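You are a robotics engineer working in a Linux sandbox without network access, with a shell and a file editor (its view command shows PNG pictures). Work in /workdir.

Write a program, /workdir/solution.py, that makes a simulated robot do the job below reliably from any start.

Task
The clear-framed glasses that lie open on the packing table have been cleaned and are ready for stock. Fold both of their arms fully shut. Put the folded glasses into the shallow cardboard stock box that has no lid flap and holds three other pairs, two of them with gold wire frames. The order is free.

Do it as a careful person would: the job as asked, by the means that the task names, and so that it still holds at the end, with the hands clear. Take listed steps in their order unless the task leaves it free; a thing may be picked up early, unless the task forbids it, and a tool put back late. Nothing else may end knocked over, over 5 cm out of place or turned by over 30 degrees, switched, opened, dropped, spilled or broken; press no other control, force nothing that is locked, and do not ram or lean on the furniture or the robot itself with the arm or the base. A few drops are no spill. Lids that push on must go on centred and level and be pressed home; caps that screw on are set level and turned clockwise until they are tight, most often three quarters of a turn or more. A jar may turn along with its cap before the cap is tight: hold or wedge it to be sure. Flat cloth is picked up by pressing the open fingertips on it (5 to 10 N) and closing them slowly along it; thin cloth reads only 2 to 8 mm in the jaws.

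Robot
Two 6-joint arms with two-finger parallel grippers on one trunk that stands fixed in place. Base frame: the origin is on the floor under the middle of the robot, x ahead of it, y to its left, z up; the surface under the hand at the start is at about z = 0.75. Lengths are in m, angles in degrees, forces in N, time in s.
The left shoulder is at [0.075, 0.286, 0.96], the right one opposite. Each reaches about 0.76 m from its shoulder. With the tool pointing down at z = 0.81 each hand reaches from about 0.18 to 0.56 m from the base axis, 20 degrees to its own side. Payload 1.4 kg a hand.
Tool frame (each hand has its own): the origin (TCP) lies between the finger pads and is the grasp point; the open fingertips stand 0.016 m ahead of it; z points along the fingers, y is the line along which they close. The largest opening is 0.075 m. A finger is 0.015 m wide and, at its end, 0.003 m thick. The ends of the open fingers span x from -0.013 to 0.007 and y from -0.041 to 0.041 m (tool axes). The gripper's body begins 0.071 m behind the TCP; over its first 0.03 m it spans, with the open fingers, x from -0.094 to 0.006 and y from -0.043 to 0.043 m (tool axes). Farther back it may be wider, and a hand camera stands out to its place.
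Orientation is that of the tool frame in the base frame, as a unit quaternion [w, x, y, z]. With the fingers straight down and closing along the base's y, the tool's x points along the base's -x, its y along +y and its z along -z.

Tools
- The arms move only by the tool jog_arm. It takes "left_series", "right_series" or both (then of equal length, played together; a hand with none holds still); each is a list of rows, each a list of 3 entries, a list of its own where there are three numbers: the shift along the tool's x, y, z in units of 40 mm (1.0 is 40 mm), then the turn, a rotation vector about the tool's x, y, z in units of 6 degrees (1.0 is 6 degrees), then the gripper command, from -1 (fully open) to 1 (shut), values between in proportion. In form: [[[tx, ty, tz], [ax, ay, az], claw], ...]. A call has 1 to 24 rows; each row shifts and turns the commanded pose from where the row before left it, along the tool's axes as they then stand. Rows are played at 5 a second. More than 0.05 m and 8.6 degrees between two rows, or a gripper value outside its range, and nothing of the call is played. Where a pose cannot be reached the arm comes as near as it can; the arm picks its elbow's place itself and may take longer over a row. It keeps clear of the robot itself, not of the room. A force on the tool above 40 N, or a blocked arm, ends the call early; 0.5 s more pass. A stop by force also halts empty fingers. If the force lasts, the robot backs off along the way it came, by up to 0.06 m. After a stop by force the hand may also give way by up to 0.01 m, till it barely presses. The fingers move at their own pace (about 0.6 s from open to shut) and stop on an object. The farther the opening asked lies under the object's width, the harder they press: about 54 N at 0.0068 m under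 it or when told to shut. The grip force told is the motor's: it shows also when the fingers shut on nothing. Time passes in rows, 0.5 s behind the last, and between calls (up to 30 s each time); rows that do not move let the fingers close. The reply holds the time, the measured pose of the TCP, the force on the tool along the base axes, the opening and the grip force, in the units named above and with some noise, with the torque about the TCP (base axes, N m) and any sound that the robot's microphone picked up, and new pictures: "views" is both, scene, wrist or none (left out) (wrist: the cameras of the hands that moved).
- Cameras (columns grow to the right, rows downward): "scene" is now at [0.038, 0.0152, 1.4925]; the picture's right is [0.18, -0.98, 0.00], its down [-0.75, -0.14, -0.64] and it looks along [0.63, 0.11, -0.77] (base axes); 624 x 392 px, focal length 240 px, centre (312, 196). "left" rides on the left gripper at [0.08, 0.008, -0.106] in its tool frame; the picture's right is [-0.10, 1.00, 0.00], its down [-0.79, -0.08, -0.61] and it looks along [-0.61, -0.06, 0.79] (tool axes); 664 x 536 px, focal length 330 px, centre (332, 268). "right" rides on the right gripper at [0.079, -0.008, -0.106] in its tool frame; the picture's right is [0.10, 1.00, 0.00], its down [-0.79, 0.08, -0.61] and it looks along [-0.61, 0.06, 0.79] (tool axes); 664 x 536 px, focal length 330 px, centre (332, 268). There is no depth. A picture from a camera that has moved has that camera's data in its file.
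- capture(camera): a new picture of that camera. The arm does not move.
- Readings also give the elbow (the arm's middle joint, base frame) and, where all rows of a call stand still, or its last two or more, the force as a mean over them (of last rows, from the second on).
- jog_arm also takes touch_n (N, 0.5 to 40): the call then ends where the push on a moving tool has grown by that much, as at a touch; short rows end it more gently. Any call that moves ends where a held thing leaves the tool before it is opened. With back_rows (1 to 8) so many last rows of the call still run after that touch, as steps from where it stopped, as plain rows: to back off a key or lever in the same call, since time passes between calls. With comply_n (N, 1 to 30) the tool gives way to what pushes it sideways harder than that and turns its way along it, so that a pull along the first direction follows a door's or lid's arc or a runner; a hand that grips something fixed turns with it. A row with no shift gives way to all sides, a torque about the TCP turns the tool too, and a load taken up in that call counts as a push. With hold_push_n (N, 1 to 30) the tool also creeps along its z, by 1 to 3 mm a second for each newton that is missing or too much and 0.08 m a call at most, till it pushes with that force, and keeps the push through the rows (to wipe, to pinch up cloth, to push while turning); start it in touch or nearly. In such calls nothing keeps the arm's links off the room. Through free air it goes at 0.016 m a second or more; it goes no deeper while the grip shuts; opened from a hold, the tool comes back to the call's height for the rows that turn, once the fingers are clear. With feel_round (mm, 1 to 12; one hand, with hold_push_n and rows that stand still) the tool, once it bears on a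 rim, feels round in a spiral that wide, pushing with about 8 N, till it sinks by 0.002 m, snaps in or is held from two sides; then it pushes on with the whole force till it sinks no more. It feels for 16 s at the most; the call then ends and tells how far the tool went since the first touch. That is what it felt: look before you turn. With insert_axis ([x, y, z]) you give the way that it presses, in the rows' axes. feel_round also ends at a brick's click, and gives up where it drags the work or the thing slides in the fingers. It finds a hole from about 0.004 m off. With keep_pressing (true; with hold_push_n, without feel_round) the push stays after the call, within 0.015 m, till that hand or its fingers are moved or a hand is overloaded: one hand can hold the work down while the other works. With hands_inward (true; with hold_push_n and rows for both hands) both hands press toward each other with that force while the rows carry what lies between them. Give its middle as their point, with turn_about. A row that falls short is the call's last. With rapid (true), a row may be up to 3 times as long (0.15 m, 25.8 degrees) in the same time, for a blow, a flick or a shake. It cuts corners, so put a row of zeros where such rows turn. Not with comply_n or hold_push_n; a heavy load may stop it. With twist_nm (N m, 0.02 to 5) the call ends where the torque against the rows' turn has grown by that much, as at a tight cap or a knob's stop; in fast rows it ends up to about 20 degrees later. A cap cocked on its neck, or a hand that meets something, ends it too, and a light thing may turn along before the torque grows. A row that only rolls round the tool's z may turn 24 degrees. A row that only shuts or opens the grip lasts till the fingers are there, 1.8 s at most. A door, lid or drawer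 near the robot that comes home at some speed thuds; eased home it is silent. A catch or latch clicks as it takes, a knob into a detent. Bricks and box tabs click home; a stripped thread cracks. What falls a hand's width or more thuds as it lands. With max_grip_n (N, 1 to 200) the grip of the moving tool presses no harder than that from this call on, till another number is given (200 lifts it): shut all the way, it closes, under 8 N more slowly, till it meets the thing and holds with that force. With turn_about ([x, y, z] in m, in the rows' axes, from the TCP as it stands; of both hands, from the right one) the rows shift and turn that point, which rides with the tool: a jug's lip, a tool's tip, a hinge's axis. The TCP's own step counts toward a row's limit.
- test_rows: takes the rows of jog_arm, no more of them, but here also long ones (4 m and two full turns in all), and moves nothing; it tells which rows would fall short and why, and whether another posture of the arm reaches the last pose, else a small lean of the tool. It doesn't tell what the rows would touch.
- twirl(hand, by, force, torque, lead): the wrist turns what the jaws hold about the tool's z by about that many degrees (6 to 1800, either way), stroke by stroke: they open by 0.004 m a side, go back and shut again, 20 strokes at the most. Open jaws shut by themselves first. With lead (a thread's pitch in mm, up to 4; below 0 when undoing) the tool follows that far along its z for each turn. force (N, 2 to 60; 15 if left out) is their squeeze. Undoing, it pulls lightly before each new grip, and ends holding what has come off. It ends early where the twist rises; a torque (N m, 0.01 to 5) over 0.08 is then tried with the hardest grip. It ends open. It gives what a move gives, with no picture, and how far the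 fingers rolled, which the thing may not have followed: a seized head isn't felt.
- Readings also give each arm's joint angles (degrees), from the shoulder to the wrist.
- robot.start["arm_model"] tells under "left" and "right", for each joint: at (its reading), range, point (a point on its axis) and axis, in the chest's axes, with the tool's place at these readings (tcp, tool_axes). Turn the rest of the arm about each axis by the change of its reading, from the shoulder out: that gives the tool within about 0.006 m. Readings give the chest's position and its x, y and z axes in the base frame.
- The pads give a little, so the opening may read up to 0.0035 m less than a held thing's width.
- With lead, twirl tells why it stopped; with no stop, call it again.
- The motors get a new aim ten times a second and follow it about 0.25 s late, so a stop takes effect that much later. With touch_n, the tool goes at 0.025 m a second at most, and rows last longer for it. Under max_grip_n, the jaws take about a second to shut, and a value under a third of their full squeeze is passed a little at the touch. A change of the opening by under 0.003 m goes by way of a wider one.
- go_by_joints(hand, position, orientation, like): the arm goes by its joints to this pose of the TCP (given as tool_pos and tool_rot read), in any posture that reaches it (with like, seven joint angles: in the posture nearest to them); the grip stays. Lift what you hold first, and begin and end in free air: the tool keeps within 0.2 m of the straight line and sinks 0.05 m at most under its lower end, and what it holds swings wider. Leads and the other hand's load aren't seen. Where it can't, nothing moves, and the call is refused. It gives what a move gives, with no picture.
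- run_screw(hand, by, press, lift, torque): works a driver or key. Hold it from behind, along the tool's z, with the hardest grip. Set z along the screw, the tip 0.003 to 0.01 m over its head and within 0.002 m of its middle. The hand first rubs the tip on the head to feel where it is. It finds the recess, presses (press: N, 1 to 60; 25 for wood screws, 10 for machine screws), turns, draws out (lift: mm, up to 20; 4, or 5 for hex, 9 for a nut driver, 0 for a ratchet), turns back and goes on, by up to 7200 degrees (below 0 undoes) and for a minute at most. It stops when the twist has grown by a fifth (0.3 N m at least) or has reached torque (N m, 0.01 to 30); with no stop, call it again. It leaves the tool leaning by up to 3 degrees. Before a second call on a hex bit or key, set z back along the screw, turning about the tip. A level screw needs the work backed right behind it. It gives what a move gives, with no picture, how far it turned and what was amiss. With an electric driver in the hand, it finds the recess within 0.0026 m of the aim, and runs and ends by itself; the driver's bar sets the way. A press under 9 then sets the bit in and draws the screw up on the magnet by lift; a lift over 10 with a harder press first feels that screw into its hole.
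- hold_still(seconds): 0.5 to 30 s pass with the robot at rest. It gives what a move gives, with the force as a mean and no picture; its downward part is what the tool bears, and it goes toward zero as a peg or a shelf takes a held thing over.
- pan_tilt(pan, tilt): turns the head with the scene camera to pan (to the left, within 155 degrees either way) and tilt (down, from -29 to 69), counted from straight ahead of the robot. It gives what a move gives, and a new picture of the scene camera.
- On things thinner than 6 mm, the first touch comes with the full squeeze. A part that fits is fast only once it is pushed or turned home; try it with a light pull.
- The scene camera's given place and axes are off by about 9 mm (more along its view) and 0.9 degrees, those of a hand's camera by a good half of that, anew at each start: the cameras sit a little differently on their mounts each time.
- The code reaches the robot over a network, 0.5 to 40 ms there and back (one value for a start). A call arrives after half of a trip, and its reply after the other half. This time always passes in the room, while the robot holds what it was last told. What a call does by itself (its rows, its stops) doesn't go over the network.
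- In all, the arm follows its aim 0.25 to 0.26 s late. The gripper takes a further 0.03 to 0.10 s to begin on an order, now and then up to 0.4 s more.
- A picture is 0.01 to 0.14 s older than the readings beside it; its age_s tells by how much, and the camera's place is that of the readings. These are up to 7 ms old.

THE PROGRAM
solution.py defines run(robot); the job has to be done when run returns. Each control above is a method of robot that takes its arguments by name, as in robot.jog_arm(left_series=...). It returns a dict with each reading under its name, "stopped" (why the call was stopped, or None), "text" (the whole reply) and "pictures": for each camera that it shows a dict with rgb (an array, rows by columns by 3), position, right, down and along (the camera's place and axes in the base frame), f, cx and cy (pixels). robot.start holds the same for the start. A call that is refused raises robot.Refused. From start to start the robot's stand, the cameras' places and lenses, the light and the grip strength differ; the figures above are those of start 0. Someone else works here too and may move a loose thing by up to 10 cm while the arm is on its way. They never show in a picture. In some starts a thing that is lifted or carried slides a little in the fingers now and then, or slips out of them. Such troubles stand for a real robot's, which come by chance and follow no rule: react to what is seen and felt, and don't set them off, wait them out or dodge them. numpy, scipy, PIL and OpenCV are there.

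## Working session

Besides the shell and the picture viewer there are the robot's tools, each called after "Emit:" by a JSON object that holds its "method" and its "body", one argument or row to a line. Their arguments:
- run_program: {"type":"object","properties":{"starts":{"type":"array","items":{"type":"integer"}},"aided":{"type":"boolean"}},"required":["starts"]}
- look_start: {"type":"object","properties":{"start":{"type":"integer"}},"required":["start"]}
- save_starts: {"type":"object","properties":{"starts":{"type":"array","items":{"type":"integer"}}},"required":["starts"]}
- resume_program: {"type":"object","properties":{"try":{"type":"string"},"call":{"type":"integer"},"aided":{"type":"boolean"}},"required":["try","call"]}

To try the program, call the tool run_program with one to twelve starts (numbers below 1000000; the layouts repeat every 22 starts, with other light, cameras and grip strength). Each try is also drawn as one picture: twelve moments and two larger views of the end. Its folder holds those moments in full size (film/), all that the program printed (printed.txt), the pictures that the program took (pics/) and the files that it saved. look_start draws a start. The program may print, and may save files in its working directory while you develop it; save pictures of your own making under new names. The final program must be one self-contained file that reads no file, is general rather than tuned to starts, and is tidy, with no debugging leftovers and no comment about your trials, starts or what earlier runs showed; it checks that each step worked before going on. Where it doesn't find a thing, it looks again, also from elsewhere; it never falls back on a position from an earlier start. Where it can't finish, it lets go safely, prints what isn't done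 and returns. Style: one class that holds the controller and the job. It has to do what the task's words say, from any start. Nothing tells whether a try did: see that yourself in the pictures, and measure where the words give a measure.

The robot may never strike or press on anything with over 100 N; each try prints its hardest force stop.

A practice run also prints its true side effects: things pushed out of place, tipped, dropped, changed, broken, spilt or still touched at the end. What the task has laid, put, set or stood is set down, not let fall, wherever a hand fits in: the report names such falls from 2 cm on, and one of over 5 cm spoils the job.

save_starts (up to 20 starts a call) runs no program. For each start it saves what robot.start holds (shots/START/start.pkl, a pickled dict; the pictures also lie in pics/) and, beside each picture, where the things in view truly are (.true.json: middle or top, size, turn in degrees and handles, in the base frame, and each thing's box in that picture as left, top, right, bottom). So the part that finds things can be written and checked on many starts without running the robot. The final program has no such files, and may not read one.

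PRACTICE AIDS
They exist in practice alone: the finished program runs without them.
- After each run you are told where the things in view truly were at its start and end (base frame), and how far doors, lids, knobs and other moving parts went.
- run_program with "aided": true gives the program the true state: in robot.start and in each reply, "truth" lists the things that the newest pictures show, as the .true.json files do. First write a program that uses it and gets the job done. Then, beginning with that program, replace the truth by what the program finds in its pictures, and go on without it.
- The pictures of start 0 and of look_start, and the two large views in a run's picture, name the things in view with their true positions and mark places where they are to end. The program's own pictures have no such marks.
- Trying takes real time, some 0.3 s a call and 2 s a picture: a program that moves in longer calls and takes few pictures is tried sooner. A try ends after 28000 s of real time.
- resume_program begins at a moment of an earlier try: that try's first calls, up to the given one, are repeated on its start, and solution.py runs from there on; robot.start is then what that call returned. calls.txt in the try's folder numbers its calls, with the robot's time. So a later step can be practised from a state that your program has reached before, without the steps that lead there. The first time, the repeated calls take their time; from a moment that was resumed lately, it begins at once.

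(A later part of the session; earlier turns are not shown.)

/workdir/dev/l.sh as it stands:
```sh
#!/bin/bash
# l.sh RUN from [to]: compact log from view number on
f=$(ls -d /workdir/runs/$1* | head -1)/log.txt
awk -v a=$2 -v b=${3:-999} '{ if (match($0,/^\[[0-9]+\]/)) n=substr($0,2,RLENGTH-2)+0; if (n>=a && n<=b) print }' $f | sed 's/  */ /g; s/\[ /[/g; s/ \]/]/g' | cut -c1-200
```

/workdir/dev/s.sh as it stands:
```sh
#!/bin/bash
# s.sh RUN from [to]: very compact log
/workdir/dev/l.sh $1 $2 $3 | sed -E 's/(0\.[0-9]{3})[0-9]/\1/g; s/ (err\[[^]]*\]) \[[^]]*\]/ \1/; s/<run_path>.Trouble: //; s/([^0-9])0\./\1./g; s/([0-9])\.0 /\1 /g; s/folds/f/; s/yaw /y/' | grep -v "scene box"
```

```bash
cd /workdir; dev/s.sh 039_start100 36 75 | grep -v 'scene face' | cut -c1-170 | head -90
```

```text
[36] t148.1 right p[.482 -.108 .754] y124 z[-.43 -.29 .85] x.00 f[83.8 88.] sup[1. .96 1.] 108 | G[.477, -.115, .768] y-56 t59 l=85 r=87.6
 right p[.500 -.096 .8] err[-.6 -.6 -1.3] lead[2. -1. 4.] F[1.4, 1.5, -2.0] w.066 g.0 
[37] t151.8 right p[.482 -.110 .755] y123.8 z[-.43 -.28 .86] x-.00 f[83.9 88.] sup[1. 1. 1.] 107 | G[.477, -.115, .768] y-56 t59 l=85 r=87.6
 right p[.494 -.102 .792] err[-.4 . -.5] lead[2. -1. 5.] F[4.1, 3.5, -2.4] w.066 g.0 
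 right p[.453 -.130 .792] err[.6 -.4 -.2] lead[2. -1. 4.] F[5.0, 2.0, -3.5] w.066 g.0 
[39] t177 left p[.509 -.181 .750] y-55.4 z[-.82 -.57 .01] x-.02 f[88. 84.] sup[.85 .83 .92] 56 | G[.462, -.129, .763] y-55 t5 l=85 r=87.6
 left p[.476 -.155 .805] err[. .9 -.] lead[-2. -1. -6.] F[-6.1, 7.9, 1.3] w.067 g.1 
[40] t181.5 left p[.515 -.193 .741] y-51.9 z[-.78 -.6 .17] x.04 f[88. 83.3] sup[.89 .67 1.] 58 | G[.462, -.129, .763] y-55 t5 l=85 r=87.6
 left p[.483 -.167 .776] err[.8 -1.4 7.] lead[-7. 10. -63.] F[-7.2, 7.7, 22.8] w.067 g.1 
!! something holds the left hand back
[42] t214 left p[.509 -.183 .750] y-56 z[-.83 -.56 -.] x-.01 f[88. 83.7] sup[.82 .83 .88] 52 | G[.462, -.129, .763] y-55 t5 l=85 r=87.6
 left p[.475 -.156 .803] err[-. .8 -1.2] lead[3. -3. 12.] F[.4, .5, -2.4] w.067 g.1 
[43] t221.3 left p[.502 -.175 .756] y-53.8 z[-.8 -.59 .1] x-.02 f[88. 84.8] sup[.88 .58 1.] 51 | G[.462, -.129, .763] y-55 t5 l=85 r=87.6
 left p[.469 -.148 .786] err[-.1 .6 -.2] lead[-3. 3. -9.] F[-1.3, .9, 1.4] w.067 g.1 
[44] t225.1 left p[.507 -.172 .759] y-52.7 z[-.78 -.6 .15] x-.01 f[88. 83.1] sup[.78 .83 1.] 40 | G[.462, -.129, .763] y-55 t5 l=85 r=87.6
 left p[.473 -.146 .779] err[. .1 2.1] lead[2. 2. -12.] F[-7.9, 5.1, 4.8] w.067 g.2 
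[45] t228.4 left p[.506 -.170 .773] y-52 z[-.78 -.61 .14] x-.02 f[85.3 83.] sup[.49 .67 1.] 12 | G[.462, -.129, .763] y-55 t5 l=85 r=87.6
!! the left camera has lost the glasses
[47] t254 left p[.508 -.182 .750] y-55.8 z[-.83 -.56 .01] x-.01 f[88. 83.6] sup[.8 .83 .88] 52 | G[.462, -.129, .763] y-55 t5 l=85 r=87.6
 left p[.474 -.157 .806] err[-.1 -.2 1.6] lead[-2. -1. -4.] F[-.2, 1.4, .5] w.067 g.0 
[48] t258.6 left p[.504 -.18 .751] y-53.2 z[-.79 -.59 .14] x-.01 f[88. 84.5] sup[.89 .67 1.] 56 | G[.462, -.129, .763] y-55 t5 l=85 r=87.6
 left p[.471 -.153 .780] err[-.6 -.5 -.7] lead[. -2. 6.] F[.0, .2, -1.6] w.067 g.1 
[49] t262.3 left p[.513 -.178 .735] y-53.9 z[-.8 -.59 .14] x-.03 f[88. 88.] sup[.52 .78 .96] 19 | G[.462, -.129, .763] y-55 t5 l=85 r=87.6
!! the left camera has lost the glasses
[51] t288.4 left p[.501 -.172 .757] y-56.7 z[-.84 -.55 -.02] x-.05 f[88. 84.5] sup[.83 .83 .88] 53 | G[.462, -.129, .763] y-55 t5 l=85 r=87.6
 left p[.469 -.148 .813] err[1.1 -.2 -.2] lead[-. -1. -5.] F[-7.8, 8.9, .0] w.067 g.0 
[52] t292.8 left p[.496 -.166 .761] y-57.6 z[-.84 -.53 -.03] x-.06 f[88. 84.7] sup[.82 .83 .83] 53 | G[.462, -.129, .763] y-55 t5 l=85 r=87.6
 left p[.462 -.14 .789] err[-.4 1. -1.5] lead[3. -1. 9.] F[6.0, -5.7, -1.0] w.067 g.1 
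[53] t295.8 left p[.504 -.162 .762] y-56.4 z[-.83 -.55 -.06] x-.07 f[88. 83.5] sup[.68 .79 1.] 34 | G[.462, -.129, .763] y-55 t5 l=85 r=87.6
 left p[.470 -.137 .779] err[.9 -.3 -.2] lead[3. -5. 12.] F[-5.8, 4.9, -.9] w.067 g.1 
[54] t300.7 left p[.508 -.167 .762] y-56.4 z[-.83 -.55 -.07] x-.07 f[88. 85.2] sup[.66 .92 1.] 39 | G[.462, -.129, .763] y-55 t5 l=85 r=87.6
 jaws left p[.472 -.142 .773] err[.1 -2.1 13.] lead[. . .] F[-5.5, 5.3, 3.9] w.042 g9.6 
[55] t305.7 left p[.507 -.168 .762] y-57.6 z[-.84 -.53 -.06] x-.07 f[88. 84.6] sup[.53 .63 .96] 4 | G[.465, -.127, .763] y-51 t5 l=85 r=87.6
[55] t305.7 left p[.503 -.163 .775] y-57.4 z[-.84 -.53 -.05] x-.08 f[84.3 83.3] sup[.58 .71 .71] 13 | G[.465, -.127, .763] y-51 t5 l=85 r=87.6
 left p[.471 -.141 .785] err[-.7 1.9 -1.8] lead[1. -3. 9.] F[2.2, -2.7, -1.8] w.042 g15 
[56] t311.1 left p[.507 -.166 .774] y-57.5 z[-.84 -.53 -.06] x-.08 f[82.7 84.5] sup[.48 .75 .88] 4 | G[.464, -.125, .773] y-50 t5 l=84.9 r=87.5
[56] t311.1 left p[.499 -.161 .786] y-56.6 z[-.83 -.55 -.06] x.01 f[88. 81.2] sup[.55 .79 1.] 22 | G[.464, -.125, .773] y-50 t5 l=84.9 r=87.5
 left p[.472 -.141 .855] err[.7 .1 -.8] lead[2. -3. 13.] F[-.1, .3, -1.4] w.042 g15.1 
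[57] t314.4 left p[.507 -.166 .844] y-57.5 z[-.84 -.53 -.06] x-.08 f[85.6 85.7] sup[.53 .62 .92] 8 | G[.464, -.126, .843] y-50 t5 l=84.8 r=87.5
[57] t314.4 left p[.493 -.147 .833] y-56.4 z[-.84 -.53 -.05] x-.38 f[77.1 83.1] sup[.61 .92 .92] 16 | G[.464, -.126, .843] y-50 t5 l=84.8 r=87.5
 left p[.560 .179 .851] err[-.6 -.4 -2.1] lead[-1. -3. 6.] F[5.4, -.3, -.5] w.042 g14.8 
[58] t323.6 left p[.599 .16 .843] y-46.7 z[-.73 -.69 .02] x-.01 f[88. 86.2] sup[.41 .42 .29] -9 | G[.548, .188, .844] y-39 t3 l=84.5 r=87.4
[58] t323.6 left p[.602 .152 .822] y-45 z[-.71 -.71 .01] x-.36 f[88. 85.3] sup[.8 .92 .88] 19 | G[.548, .188, .844] y-39 t3 l=84.5 r=87.4
[58] left box p[.694 .075 .759] y-50.7 z[-.06 . 1.] sup .85 | [[.694, .086, .753]]
 left p[.623 .106 .844] err[-.1 -.2 .6] lead[. -. 8.] F[-3.5, 1.6, -2.5] w.042 g14.3 
[59] t328.8 left p[.660 .083 .837] y-50.1 z[-.77 -.64 -.04] x.01 f[88. 85.7] sup[.49 .54 .92] 2 | G[.612, .118, .835] y-44 t3 l=84.4 r=87.3
[59] t328.8 left p[.657 .089 .824] y-50.7 z[-.78 -.62 -.04] x-.24 f[80.3 83.3] sup[.8 .88 .92] 29 | G[.612, .118, .835] y-44 t3 l=84.4 r=87.3
[59] left box p[.699 .077 .756] y-47.9 z[-.07 -.03 1.] sup .82 | [[.694, .086, .753]]
 left p[.635 .095 .815] err[-.7 -.8 -.9] lead[1. -2. -4.] F[-8.3, 2.9, 1.3] w.042 g12.7 
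 left p[.637 .096 .808] err[1.1 -.7 1.9] lead[-3. -1. -9.] F[2.2, -1.6, 1.3] w.041 g11.5 
 jaws left p[.635 .096 .797] err[4.2 -.2 7.7] lead[. . .] F[-4.6, .6, 1.9] w.057 g.0 
[60] left box p[.695 .081 .754] y-48.8 z[-.04 -.03 1.] sup .94 | [[.694, .086, .753]]
[60] t339.2 inspect p[.643 .104 .794] y141.6 z[-.61 -.73 -.31] x.06 f[86.8 86.5] sup[.63 .71 .96] 39 | G[.624, .103, .795] y-42 t22 l=84.3 r=87.7
[61] left box p[.695 .084 .756] y-48.6 z[-.04 -.04 1.] sup .94 | [[.694, .086, .753]]
[61] t345.1 inspect p[.649 .098 .791] y137.2 z[-.66 -.67 -.35] x.09 f[84.5 85.6] sup[.67 .82 .91] 44 | G[.624, .103, .795] y-42 t22 l=84.3 r=87.7
[66] left box p[.693 .08 .751] y-49.3 z[-.04 -.03 1.] sup .96 | [[.694, .086, .753]]
[66] t395.7 inspect p[.649 .092 .788] y136.3 z[-.6 -.58 -.55] x.06 f[85.1 85.4] sup[.6 .78 1.] 40 | G[.624, .103, .795] y-42 t22 l=84.3 r=87.7
[67] left box p[.694 .085 .755] y-48.9 z[-.04 -.04 1.] sup .94 | [[.694, .086, .753]]
[67] t401.7 inspect p[.648 .100 .785] y138.7 z[-.65 -.73 -.19] x.02 f[86.1 85.4] sup[.69 .78 .83] 41 | G[.624, .103, .795] y-42 t22 l=84.3 r=87.7
!! the glasses are not to be seen
[71] left box p[.692 .079 .752] y-49.2 z[-.04 -.02 1.] sup .96 | [[.694, .086, .753]]
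[71] t442.3 inspect p[.647 .095 .783] y138.2 z[-.63 -.7 -.32] x.01 f[87. 87.] sup[.69 .68 .9] 40 | G[.624, .103, .795] y-42 t22 l=84.3 r=87.7
[72] left box p[.695 .082 .753] y-48.8 z[-.04 -.03 1.] sup .99 | [[.694, .086, .753]]
[72] t448.2 inspect p[.649 .097 .785] y144 z[-.56 -.77 -.32] x.01 f[88. 87.8] sup[.65 .67 .95] 43 | G[.624, .103, .795] y-42 t22 l=84.3 r=87.7
!! the glasses are not to be seen
```

```bash
cd /workdir && wc -l src/*.py && grep '\[3[0-9]\]' runs/039_start100/log.txt | head -40
```

```text
  161 src/a_head.py
  298 src/b_vision.py
  221 src/c_arms.py
  453 src/d_job.py
    4 src/e_run.py
 1137 total
[30] t108.8 right p[ 0.4816 -0.1098  0.7785] yaw 46.2 z[ 0.11 -0.15  0.98] x0.03 folds[82.3 86.9] sup[1.   1.   0.85] 44 | G[0.486, -0.116, 0.793] y-131.0 t100 l=85.0 r=87.7
[31] t113.5 right p[ 0.4857 -0.1116  0.7785] yaw 46.0 z[ 0.1  -0.14  0.99] x0.04 folds[82.4 86.9] sup[1.   1.   0.85] 44 | G[0.491, -0.118, 0.793] y-131.0 t99 l=85.0 r=87.7
[32] t116.7 right p[ 0.4828 -0.1108  0.779 ] yaw 46.4 z[ 0.11 -0.15  0.98] x0.03 folds[82.4 87. ] sup[1.   1.   0.83] 42 | G[0.488, -0.117, 0.793] y-131.0 t100 l=85.0 r=87.7
[33] t120.7 left p[ 0.4839 -0.1226  0.789 ] yaw 48.8 z[ 0.08 -0.17  0.98] x0.08 folds[88. 91.] sup[0.91 1.   1.  ] 95 | G[0.488, -0.117, 0.793] y-131.0 t100 l=85.0 r=87.7
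[34] t121.9 right p[ 0.4827 -0.1106  0.7791] yaw 46.4 z[ 0.11 -0.15  0.98] x0.03 folds[82.3 87. ] sup[1.   1.   0.83] 42 | G[0.488, -0.117, 0.793] y-131.0 t100 l=85.0 r=87.7
[35] t144.0 right p[ 0.484  -0.1079  0.7546] yaw 123.3 z[-0.43 -0.28  0.86] x-0.01 folds[83.9 87.9] sup[1. 1. 1.] 106 | G[0.477, -0.115, 0.768] y-56.0 t59 l=85.0 r=87.6
[36] t148.1 right p[ 0.4825 -0.108   0.7546] yaw 124.0 z[-0.43 -0.29  0.85] x0.00 folds[83.8 88. ] sup[1.   0.96 1.  ] 108 | G[0.477, -0.115, 0.768] y-56.0 t59 l=85.0 r=87.6
[37] t151.8 right p[ 0.4825 -0.1101  0.7554] yaw 123.8 z[-0.43 -0.28  0.86] x-0.00 folds[83.9 88. ] sup[1. 1. 1.] 107 | G[0.477, -0.115, 0.768] y-56.0 t59 l=85.0 r=87.6
[38] scene box p[0.6989 0.0798 0.7473] yaw -48.4 z[-0.02  0.02  1.  ] sup 0.96 | [[0.694, 0.086, 0.753]]
[38] t163.8 scene face0 p[0.7572 0.193  0.7598] yaw 137.7 z[-0.07 -0.11  0.99] x0.02 folds[88.  -1.7] sup[0.31 0.5  0.75] 14 | G[0.462, -0.129, 0.763] y-55.0 t5 l=85.0 r=87.6
[38] t163.8 scene face0 p[0.7402 0.2009 0.7548] yaw 137.7 z[-0.39 -0.41  0.82] x-0.01 folds[62.2 37.8] sup[0.68 0.38 0.42] 25 | G[0.462, -0.129, 0.763] y-55.0 t5 l=85.0 r=87.6
[38] t163.8 scene face1 p[0.6971 0.2249 0.7596] yaw -136.3 z[ 0.69 -0.72  0.09] x0.05 folds[80.8 84.8] sup[0.32 0.62 0.71] 7 | G[0.462, -0.129, 0.763] y-55.0 t5 l=85.0 r=87.6
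[38] t163.8 scene face-1 p[ 0.476  -0.1225  0.7626] yaw -55.4 z[-0.82 -0.57  0.02] x-0.06 folds[88.  88.8] sup[0.98 0.58 0.83] 84 | G[0.462, -0.129, 0.763] y-55.0 t5 l=85.0 r=87.6
[39] t177.0 left p[ 0.5096 -0.1817  0.7504] yaw -55.4 z[-0.82 -0.57  0.01] x-0.02 folds[88. 84.] sup[0.85 0.83 0.92] 56 | G[0.462, -0.129, 0.763] y-55.0 t5 l=85.0 r=87.6
```

```bash
cd /workdir && cat src/a_head.py src/b_vision.py
```

```text
"""Fold the clear-framed glasses and put them into the open stock box.

The right hand pinches the frame while the left fingertips push the arms shut. The folded pair is set down and tipped
onto its arms; the left hand then takes it across the rim of one lens and lays it into the box. The arms' readings are
too coarse for this, so the hands are steered by wire models of the glasses and the box, fitted to their own pictures.
"""
import contextlib
import itertools
from collections import namedtuple

import cv2
import numpy as np
from scipy.ndimage import map_coordinates
from scipy.optimize import least_squares
from scipy.spatial.transform import Rotation

HANDS = ("left", "right")
SIDE_OF = {"left": 1, "right": -1}
TABLE_Z = 0.75
UP = np.array([0.0, 0.0, 1.0])
JAW_SPAN = 0.075
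GRIP_FORCE = 15
JOINTS = [0, 1, 3, 4, 5, 6]
JOINT_LAG = np.array([0.18, 0.68, 0.3, 0.15, 0.22, 0.2])    # degrees that a moving joint trails its command
EASY_BEND, LEAST_BEND = 48.0, 30.0      # degrees of the elbow: a straighter arm is hard to steer
NEAREST_WORK = 0.475                    # nearer to the trunk, the hand that folds would meet it
TIP = np.array([0.001, 0.0, 0.016])     # the fingertips in the tool frame
FINGER_EDGE = 0.007                     # tool x of the fingers' straight edge
# Outermost points of the open hand: fingers, body and camera.
HAND_POINTS = np.array([[x, side * y, z] for side in (-1, 1) for x, y, z in (
    (0.0, 0.038, 0.016), (0.007, 0.044, -0.015), (-0.025, 0.044, -0.015), (0.007, 0.052, -0.04), (-0.045, 0.052, -0.04),
    (0.007, 0.06, -0.07), (-0.09, 0.05, -0.07), (0.1, 0.022, -0.11))])

# Hand cameras: place and axes (right, down, along) in the left tool's frame; the right one is its mirror image.
CAMERA_PLACE = np.array([0.0795, 0.0077, -0.106])
CAMERA_AXES = np.array([[-0.097, 0.995, 0.0], [-0.787, -0.077, -0.612], [-0.609, -0.060, 0.791]])
# The open fingers in the left hand's picture: each apex in the tool frame, and the outline below it in pixels.
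FINGER_APEX = np.array([[0.0065, -0.0391, 0.016], [0.0065, 0.0391, 0.016]])
FINGER_OUTLINE = (
    [(-32, 40), (-24, 30), (-17, 20), (-9.7, 10), (-3.2, 1), (0, 0), (3.4, 1.3), (6.3, 10), (9.2, 20), (10, 30)],
    [(-4.4, 30), (-5.2, 20), (-4.5, 10), (-3.8, 1.3), (0, 0), (2.7, 1), (10.2, 10), (18.7, 20), (27, 30), (37, 40)])

# The glasses' own frame: origin between the hinges, x from the left hinge to the right one,
# y back along the open arms, z along the hinge pins toward the lower edge of the lenses.
HINGE_X = 0.0673
LENS_X = 0.0345
SIDES = np.array([-1, 1])
SHUT = np.array([85.0, 88.0])
FOLD_DOUBT = 7.0                        # degrees by which the cameras may misread a shut arm
RIM = 1e-3 * np.array([
    [59.5, -6.4, 12.7], [56.8, -6.7, 21.9], [51.3, -7.3, 29.5], [43.4, -8.0, 34.1], [34.5, -8.7, 35.7],
    [25.6, -9.2, 34.4], [17.8, -9.6, 29.4], [12.7, -9.7, 21.7], [9.6, -9.8, 12.7], [9.9, -9.8, 2.5],
    [16.4, -9.6, -5.5], [26.1, -9.2, -7.7], [34.5, -8.7, -7.5], [43.1, -8.1, -8.1], [52.7, -7.2, -5.5],
    [58.8, -6.5, 2.6], [59.5, -6.4, 12.7]])
BRIDGE = 1e-3 * np.array([[-6, -10.7, 3.7], [-2, -10.7, 2.8], [2, -10.7, 2.8], [6, -10.7, 3.7]])
END_PIECE = 1e-3 * np.array([[61.5, -6.2, 0.5], [65.5, -5.2, 0.2], [67.0, -2.5, 0]])
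TEMPLE = 1e-3 * np.array([[0.5, 6, 0], [0.3, 69, 0], [-0.1, 81, 0.2], [-0.7, 93, 2.7], [-1.1, 105, 8.0],
                          [-1.4, 117, 16.0], [-1.6, 128, 25.5]])

# The box's own frame: origin on the table under its middle, x along its length.
BOX_HALF = np.array([0.125, 0.083])
BOX_HEIGHT = 0.058
BOX_WALL = 0.006
STOCK_HEIGHT = 0.027                    # the pairs that lie in it reach this high
BERTH = (0.015, 0.031)                  # the glasses go this far from its middle, toward the near end and side

Pose = namedtuple("Pose", "p R")
Camera = namedtuple("Camera", "rgb p R f centre tool opening")
Sighting = namedtuple("Sighting", "pose folds support score")
BoxSighting = namedtuple("BoxSighting", "pose support score")


class Trouble(Exception):
    """A step could not be done."""


# -------------------------------------------------------------------- geometry

def turn(axis, degrees):
    return Rotation.from_rotvec(np.radians(degrees) * np.asarray(axis, float)).as_matrix()


def heading(degrees):
    return np.array([np.cos(np.radians(degrees)), np.sin(np.radians(degrees)), 0.0])


def azimuth(vector):
    return float(np.degrees(np.arctan2(vector[1], vector[0])))


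def rotvec(R):
    return Rotation.from_matrix(R).as_rotvec()


def pointing(yaw, lean=0.0, toward=None):
    """Tool axes with the fingers down and the camera facing `yaw`, then leant so that the tips point `toward`."""
    toward = yaw if toward is None else toward
    return turn(heading(toward - 90), lean) @ turn(UP, yaw) @ np.diag([-1.0, 1.0, -1.0])


def apply(pose, points):
    return np.asarray(points) @ pose.R.T + pose.p


def compose(a, b):
    return Pose(apply(a, b.p), a.R @ b.R)


def inverse(pose):
    return Pose(-pose.R.T @ pose.p, pose.R.T)


def shifted(pose, by):
    return Pose(pose.p + by, pose.R)


def level(pose):
    """The pose brought down on the table, with only its yaw kept."""
    return Pose(np.r_[pose.p[:2], TABLE_Z], turn(UP, azimuth(pose.R[:, 0])))


def resample(line, count):
    """Evenly spaced points on a polyline, and its direction at each."""
    line = np.asarray(line, float)
    run_ = np.r_[0, np.cumsum(np.linalg.norm(np.diff(line, axis=0), axis=1))]
    at = (np.arange(2 * count + 1) / (2 * count)) * run_[-1]
    dense = np.stack([np.interp(at, run_, column) for column in line.T], axis=1)
    along = dense[2::2] - dense[:-2:2]
    return dense[1::2], along / np.linalg.norm(along, axis=1, keepdims=True)


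def project(camera, points):
    local = (np.asarray(points) - camera.p) @ camera.R
    return camera.f * local[..., :2] / np.maximum(local[..., 2:], 0.01) + camera.centre


def sample(image, pixels, order=1):
    return map_coordinates(image, [pixels[..., 1], pixels[..., 0]], order=order)


# -------------------------------------------------------------------- the model of the glasses

def temple_points(points, side, fold, origin=1.0):
    """Points of an arm of the glasses, folded by so many degrees, in the glasses' frame."""
    return (np.asarray(points) @ turn(UP, fold).T + [origin * HINGE_X, 0, 0]) * [side, 1, 1]


FRONT_POINTS, FRONT_ALONG = (np.vstack(part) for part in zip(
    resample(RIM * [-1, 1, 1], 28), resample(RIM, 28), resample(BRIDGE, 3),
    resample(END_PIECE * [-1, 1, 1], 3), resample(END_PIECE, 3)))
TEMPLE_POINTS, TEMPLE_ALONG = resample(TEMPLE, 24)
PART = np.r_[np.zeros(len(FRONT_POINTS), int), np.ones(24, int), np.full(24, 2)]


def wire(folds):
    """The whole wire model: points and directions."""
    points = [temple_points(TEMPLE_POINTS, side, fold) for side, fold in zip(SIDES, folds)]
    along = [temple_points(TEMPLE_ALONG, side, fold, 0.0) for side, fold in zip(SIDES, folds)]
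    return np.vstack([FRONT_POINTS] + points), np.vstack([FRONT_ALONG] + along)


FOLD_CHOICES = np.arange(0.0, 89.0, 2.75)
FOLDED_TEMPLES = np.array([[temple_points(TEMPLE_POINTS[1::2], side, fold) for fold in FOLD_CHOICES] for side in SIDES])


def resting(face, folds):
    """The glasses on the table at zero yaw: standing upside down (face 0), lenses up (1) or lenses down (-1)."""
    if face > 0:
        return Pose(0.0075 * UP, turn([0, 1, 0], -4) @ turn([1, 0, 0], -85))
    if face < 0:
        return Pose(0.0125 * UP, turn([1, 0, 0], 90))
    lean = np.interp(min(folds), (0, 45, 70, 80, 85), (5.8, 7.0, 11.0, 19.0, 30.0))
    return Pose(np.array([0, 0, 0.0095 - 0.00017 * lean]), turn([1, 0, 0], -lean))


def facing(pose):
    """1 if the lenses look up, -1 if down, 0 if the glasses stand."""
    return int(np.round(-0.7 * pose.R[2, 1]))


# -------------------------------------------------------------------- seeing

def visible(camera, points):
    """Which points are in the picture and not behind the fingers that the camera rides on."""
    pixels = project(camera, points)
    inside = ((pixels > 2) & (pixels < np.array(camera.rgb.shape[1::-1]) - 3)).all(axis=-1)
    if camera.tool is None:
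        return inside
    eye, local = apply(inverse(camera.tool), camera.p), apply(inverse(camera.tool), points)
    share = (eye[0] - FINGER_EDGE) / np.maximum(eye[0] - local[..., 0], 1e-6)
    crossing = eye + share[..., None] * (local - eye)
    up, out = TIP[2] - crossing[..., 2], np.abs(crossing[..., 1]) - camera.opening / 2
    return inside & ~((share < 1) & (up > -0.002) & (out < 0.005 + 0.3 * up) & ((out > -0.004) | (up > 0.07)))


def warmth(camera):
    """How much more red than blue the picture is: 0 for grey things, 0.5 and more for cardboard and gold."""
    colour = np.log(cv2.GaussianBlur(camera.rgb.astype(np.float32), (0, 0), 1.0) + 10.0)
    red = colour[..., 0] - colour[..., 2]
    grey = (np.abs(red) < 0.3) & (colour.max(axis=2) < np.log(120)) & (colour.max(axis=2) > np.log(45))
    return red - (np.median(red[grey]) if grey.any() else 0.0)


def pale_lines(camera, distance):
    """0..1 where something thin and colourless is paler than its surroundings, smoothed to peak along its middle;
    and where the surroundings are too bright for the clear frame to show."""
    scale = camera.f / distance
    grey = np.log(cv2.GaussianBlur(camera.rgb.min(axis=2).astype(np.float32), (0, 0), 0.6) + 12.0)
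    size = 2 * int(round(0.007 * scale)) + 3
    rise = cv2.morphologyEx(grey, cv2.MORPH_TOPHAT, cv2.getStructuringElement(cv2.MORPH_ELLIPSE, (size, size)))
    lines = np.clip((rise - 0.14) / 0.3, 0, 1)
    if camera.tool is not None:
        lines *= np.clip((0.38 - warmth(camera)) / 0.15, 0, 1)
    return cv2.GaussianBlur(lines, (0, 0), max(0.0013 * scale, 0.5)), grey - rise > np.log(110)


def line_evidence(lines, scale):
    """The pale lines made wider, and counted against clutter, for coarse searches."""
    size = 2 * int(round(0.001 * scale + 0.3)) + 1
    wide = cv2.GaussianBlur(cv2.dilate(lines, np.ones((size, size))), (0, 0), max(0.002 * scale, 0.6))
    return wide - cv2.GaussianBlur(wide, (0, 0), 0.012 * scale)


def grid(centre, half, step):
    offsets = np.arange(-half, half + step / 2, step)
    x, y = np.meshgrid(centre[0] + offsets, centre[1] + offsets)
    return np.stack([x.ravel(), y.ravel(), np.full(x.size, centre[2])], axis=1)


def nudged(pose, change):
    """The pose shifted by the first three numbers and turned by the next three (degrees)."""
    return Pose(pose.p + change[:3], Rotation.from_rotvec(np.radians(change[3:6])).as_matrix() @ pose.R)


def picture_normals(camera, points, along):
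    at = project(camera, points)
    tangent = project(camera, points + 1e-3 * along) - at
    return at, tangent[:, ::-1] * [-1, 1] / (np.linalg.norm(tangent, axis=1, keepdims=True) + 1e-9)


def pull(pixels, x, target, normal, usable, noise):
    """Robust steps on the unit-free unknowns x that bring pixels(x) onto their targets along the normals."""
    for _ in range(3):
        now = pixels(x)
        miss = ((now - target) * normal).sum(axis=1)
        slope = np.stack([((pixels(x + 0.01 * e) - now) * normal).sum(axis=1) / 0.01 for e in np.eye(len(x))], axis=1)
        weight = usable / (noise ** 2 + miss ** 2) / 4
        x = x - np.linalg.solve(slope.T @ (weight[:, None] * slope) + np.eye(len(x)), slope.T @ (weight * miss) + x)
    return x


def fit_glasses(camera, lines, glare, pose, folds, spread, reaches=(7, 5, 3.5, 2.5, 2)):
    """Pull the wire model onto the pale lines. `spread` is the doubt in place (m), axes and folds (degrees)."""
    doubt = np.repeat(spread, (3, 3, 2))
    scale = camera.f / np.linalg.norm(pose.p - camera.p)

    def model(x):
        return nudged(pose, x * doubt), np.clip(folds + (x * doubt)[6:], -5, SHUT + 3)

    def pixels(x):
        moved, angles = model(x)
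        return project(camera, apply(moved, wire(angles)[0]))

    x = np.zeros(8)
    for reach in reaches:
        moved, angles = model(x)
        points, along = wire(angles)
        points = apply(moved, points)
        at, normal = picture_normals(camera, points, along @ moved.R.T)
        steps = np.linspace(-1, 1, 41) * max(reach * 1e-3 * scale, 1.5)
        profile = sample(lines, at[:, None] + normal[:, None] * steps[:, None])
        peak = (profile[:, 1:-1] >= profile[:, :-2]) & (profile[:, 1:-1] > profile[:, 2:]) & (profile[:, 1:-1] > 0.3)
        offset = steps[1:-1][np.where(peak, np.abs(steps[1:-1]), np.inf).argmin(axis=1)]
        shown = visible(camera, points)
        close = (np.linalg.norm(at[:, None] - at, axis=2) < 0.0048 * scale) & shown
        merged = (close & (np.linalg.norm(points[:, None] - points, axis=2) > 0.009)).any(axis=1)
        usable = shown * peak.any(axis=1) * np.where(merged, 0.1, 1.0)
        x = pull(pixels, x, at + normal * offset[:, None], normal, usable, max(0.00025 * reach * scale, 0.4))
    moved, angles = model(x)
    on_line = sample(lines, pixels(x)) > 0.4
    shown = visible(camera, apply(moved, wire(angles)[0])) & (on_line | ~sample(glare, pixels(x), 0))
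    support = [(on_line & shown)[PART == part].sum() / max(shown[PART == part].sum(), least)
               for part, least in enumerate((20, 5, 5))]
    covered = np.unique(np.round(pixels(x)[on_line & shown] / (0.004 * scale)), axis=0)
    return Sighting(moved, angles, np.array(support), len(covered) - 0.5 * (shown & ~on_line).sum())


def match_glasses(camera, guesses, folds, spread, tries=4):
    """The best fit of the glasses from guesses of (axes, places); `folds` is what the arms are thought to be at."""
    distance = np.linalg.norm(guesses[0][1].mean(axis=0) - camera.p)
    lines, glare = pale_lines(camera, distance)
    wide = line_evidence(lines, camera.f / distance)
    doubt = np.minimum(0.02 * ((FOLD_CHOICES - folds[:, None]) / spread[2]) ** 2, 0.15 if spread[2] > 4 else 9.0)
    found = []
    for R, places in guesses:
        front = sample(wide, project(camera, places[:, None] + FRONT_POINTS[::2] @ R.T), 0).mean(axis=1)
        best = np.argsort(-front)[:50]
        arms = sample(wide, project(camera, places[best, None, None, None] + FOLDED_TEMPLES @ R.T), 0).mean(axis=3)
        score = front[best] + 0.5 * (arms - doubt).max(axis=2).sum(axis=1)
        i = score.argmax()
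        found.append((score[i], Pose(places[best[i]], R), FOLD_CHOICES[(arms[i] - doubt).argmax(axis=1)]))
    found.sort(key=lambda entry: -entry[0])
    fits = [fit_glasses(camera, lines, glare, *entry[1:], spread) for entry in found[:tries]]
    paleness = [sample(lines, project(camera, apply(fit.pose, wire(fit.folds)[0]))).mean() for fit in fits]
    best = fits[np.argmax([fit.score + 100 * pale for fit, pale in zip(fits, paleness)])]
    return fit_glasses(camera, lines, glare, best.pose, best.folds, spread, (3, 2, 2))


def guesses_near(camera, pose, slack, doubt):
    """Poses within `slack` of this one, sideways and in depth as the camera sees it, and rolled by up to `doubt`."""
    ray = (pose.p - camera.p) / np.linalg.norm(pose.p - camera.p)
    shifts = grid(np.zeros(3), slack, 0.002)[:, :2] @ np.linalg.svd(ray[None])[2][1:]
    rolls = 4.0 * np.arange(-np.ceil(doubt / 5), np.ceil(doubt / 5) + 1)
    return [(pose.R, pose.p[None])] + [(turn(ray, roll) @ pose.R, pose.p + depth * ray + shifts)
                                       for depth in (-slack / 2, 0, slack / 2) for roll in rolls]


def guesses_in_grip(tool, held):
    """Poses that the glasses can take by sliding and turning between the pads."""
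    shifts = grid(np.zeros(3), 0.014, 0.002)[:, [0, 2, 1]]
    turned = [compose(Pose(np.zeros(3), turn([0, 1, 0], angle)), held) for angle in range(-21, 22, 3)]
    return [(tool.R @ pose.R, apply(tool, pose.p + shifts)) for pose in turned]


def guesses_on_table(rest, places, yaws):
    return [(turn(UP, yaw) @ rest.R, places + rest.p) for yaw in yaws]


def guesses_in_box(box):
    """Poses of folded glasses that lie lengthwise on the pairs in the box, which lie crosswise."""
    places = grid(np.zeros(3), 0.07, 0.004)
    places = apply(box, places[np.abs(places[:, 1]) < 0.07] + (STOCK_HEIGHT + 0.008) * UP)
    return [(box.R @ turn(UP, yaw + end) @ turn([1, 0, 0], roll), places)
            for yaw in range(-42, 43, 7) for end in (0, 180) for roll in range(0, 360, 15)]


def box_walls(count=14):
    """For each wall of the box: its outward direction, and points along its foot."""
    for k in range(4):
        out, side = heading(90 * k), heading(90 * k + 90)
        yield out, BOX_HALF[k % 2] * out + np.linspace(-0.9, 0.9, count)[:, None] * BOX_HALF[1 - k % 2] * side


def box_distance(box, points):
    """How far outside the box's footprint these points lie."""
    return np.linalg.norm(np.maximum(np.abs(apply(inverse(box), points)[..., :2]) - BOX_HALF, 0), axis=-1)


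def search_box(camera, places, yaws):
    """Poses at which an outline of the box's size has cardboard inside and none outside: no flap, no larger box."""
    cardboard = np.clip((warmth(camera) - 0.2) / 0.2, 0, 1)
    found = []
    for yaw in yaws:
        R, score = turn(UP, yaw), 0.0
        for out, foot in box_walls(6):
            out, foot = R @ out, places[:, None] + foot @ R.T
            near = ((camera.p - foot) @ out > 0)[..., None]
            edge = np.where(near, foot, foot + BOX_HEIGHT * UP)
            inner, outer = edge + 0.008 * np.where(near, UP, -out), edge + 0.008 * out
            step = sample(cardboard, project(camera, inner), 0) - sample(cardboard, project(camera, outer), 0)
            score = score + (step * visible(camera, outer)).mean(axis=1) / 4
        found += [(score[i], Pose(places[i], R)) for i in np.argsort(-score)[:1]]
    return [pose for _, pose in sorted(found, key=lambda entry: -entry[0])[:3]]


def fit_box(camera, bright, pose, spread, reaches):
    """Pull the box's edges onto steps in brightness: the rim is paler than both its sides, a wall than the table."""
    scale = camera.f / np.linalg.norm(pose.p - camera.p)
    edges = []
    for out, foot in box_walls():
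        edges += [(foot + BOX_HEIGHT * UP, out, -out), (foot + BOX_HEIGHT * UP - BOX_WALL * out, out, out)]
        if (apply(inverse(pose), camera.p) - foot[0]) @ out > 0.01:
            edges.append((foot, out, UP))
    points = np.vstack([line for line, _, _ in edges])
    along = np.vstack([np.tile(np.cross(UP, out), (len(line), 1)) for line, out, _ in edges])
    paler = np.vstack([np.tile(side, (len(line), 1)) for line, _, side in edges])
    doubt, x = np.repeat(spread, 3), np.zeros(6)

    def pixels(x):
        return project(camera, apply(nudged(pose, x * doubt), points))

    for reach in reaches:
        moved = nudged(pose, x * doubt)
        at, normal = picture_normals(camera, apply(moved, points), along @ moved.R.T)
        normal *= np.sign(((project(camera, apply(moved, points + 1e-3 * paler)) - at) * normal).sum(axis=1))[:, None]
        steps = np.linspace(-1, 1, 61) * max(reach * 1e-3 * scale, 1.5)
        spots, half = at[:, None] + normal[:, None] * steps[:, None], max(0.001 * scale, 0.8) * normal[:, None]
        rise = np.minimum(sample(bright, spots + half), sample(bright, spots + 2 * half)) - sample(bright, spots - half)
        best = (rise * (1 - 0.5 * (steps / steps[-1]) ** 2)).argmax(axis=1)
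        shown = visible(camera, apply(moved, points))
        usable = shown & (rise[np.arange(len(at)), best] > 0.06)
        x = pull(pixels, x, at + normal * steps[best, None], normal, usable, max(0.0002 * reach * scale, 0.4))
    support, score = usable.sum() / max(shown.sum(), 50), usable.sum() - (shown & ~usable).sum()
    return BoxSighting(nudged(pose, x * doubt), support, score)


def guesses_around(box, half, step, rise):
    """The box's pose shifted over a grid, at its height and by `rise` above and below it."""
    return [shifted(box, shift) for height in (-rise, 0, rise) for shift in grid(height * UP, half, step)]


def match_box(camera, guesses, spread, reaches=(24, 14, 8, 4, 2)):
    """The best fit of the box from these starting poses."""
    scale = camera.f / np.linalg.norm(guesses[0].p - camera.p)
    bright = np.log(cv2.GaussianBlur(camera.rgb[..., 0].astype(np.float32), (0, 0), max(0.0006 * scale, 0.5)) + 10.0)
    return max((fit_box(camera, bright, pose, spread, reaches) for pose in guesses), key=lambda fit: fit.score)


# -------------------------------------------------------------------- grips and pushes

def pinching(lean, end=-1):
    """The tool's pose in the glasses' frame when it holds a rim beside the bridge, leaning along the frame."""
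    R = pointing(90 + 90 * end, lean)
    return Pose(np.array([0.014 * end, -0.0097, 0.009]) - R @ TIP, R)


def lying(face, end):
    """A frame in the middle of flat-lying glasses: z up, x from the lens at `end` toward the other one."""
    x, z = np.array([-end, 0, 0]), np.array([0, -face, 0])
    return Pose(np.array([0, -0.0087, 0.014]), np.c_[x, np.cross(z, x), z])


def clasping(lean, end, face):
    """The tool's pose in the glasses' frame when it spans the rim of one lens from above."""
    R = pointing(0, lean)
    depth, behind = (0.012, 0.009) if face > 0 else (0.004, 0.0045)
    corner = [-LENS_X - behind + depth * np.tan(np.radians(lean)), 0, -depth]
    return compose(lying(face, end), Pose(corner - R @ [FINGER_EDGE, 0, TIP[2]], R))


def above(grip, face, height):
    """A grip drawn back by `height` on its way in."""
    return shifted(grip, height * np.array([0, -face, 1 - abs(face)]))


def footing(glasses):
    """The frame on the table under the glasses."""
    rest = resting(facing(glasses.pose), glasses.folds)
    return Pose(glasses.pose.p - rest.p, turn(UP, azimuth(glasses.pose.R[:, 0])))


def toppler(y, height):
    """The tool's pose, from the table under standing glasses, when both fingers overhang the lenses."""
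    R = pointing(-90, 42)
    return Pose(np.array([0, y, height]) - R @ [FINGER_EDGE, 0, TIP[2]], R)


def pusher(side, fold):
    """The tool's pose in the glasses' frame when the straight edge of its shut fingers touches an arm from behind."""
    R = pointing(90 - 90 * side, 58, -90)
    return Pose(temple_points([0.0, 0.072, -0.0085], side, fold) - R @ [FINGER_EDGE, 0, TIP[2]], R)


# The glasses while they are folded, from the work spot; and the left tool between pushes, in their frame.
FOLDING = Pose(np.array([0, 0, 0.028]), turn([1, 0, 0], 10))
STANDBY = Pose(np.array([0, 0.17, 0.09]), pointing(-90, 50, -90))
FOLDING_GRIPS = [pinching(lean) for lean in (15, 20, 25, 30)]
```

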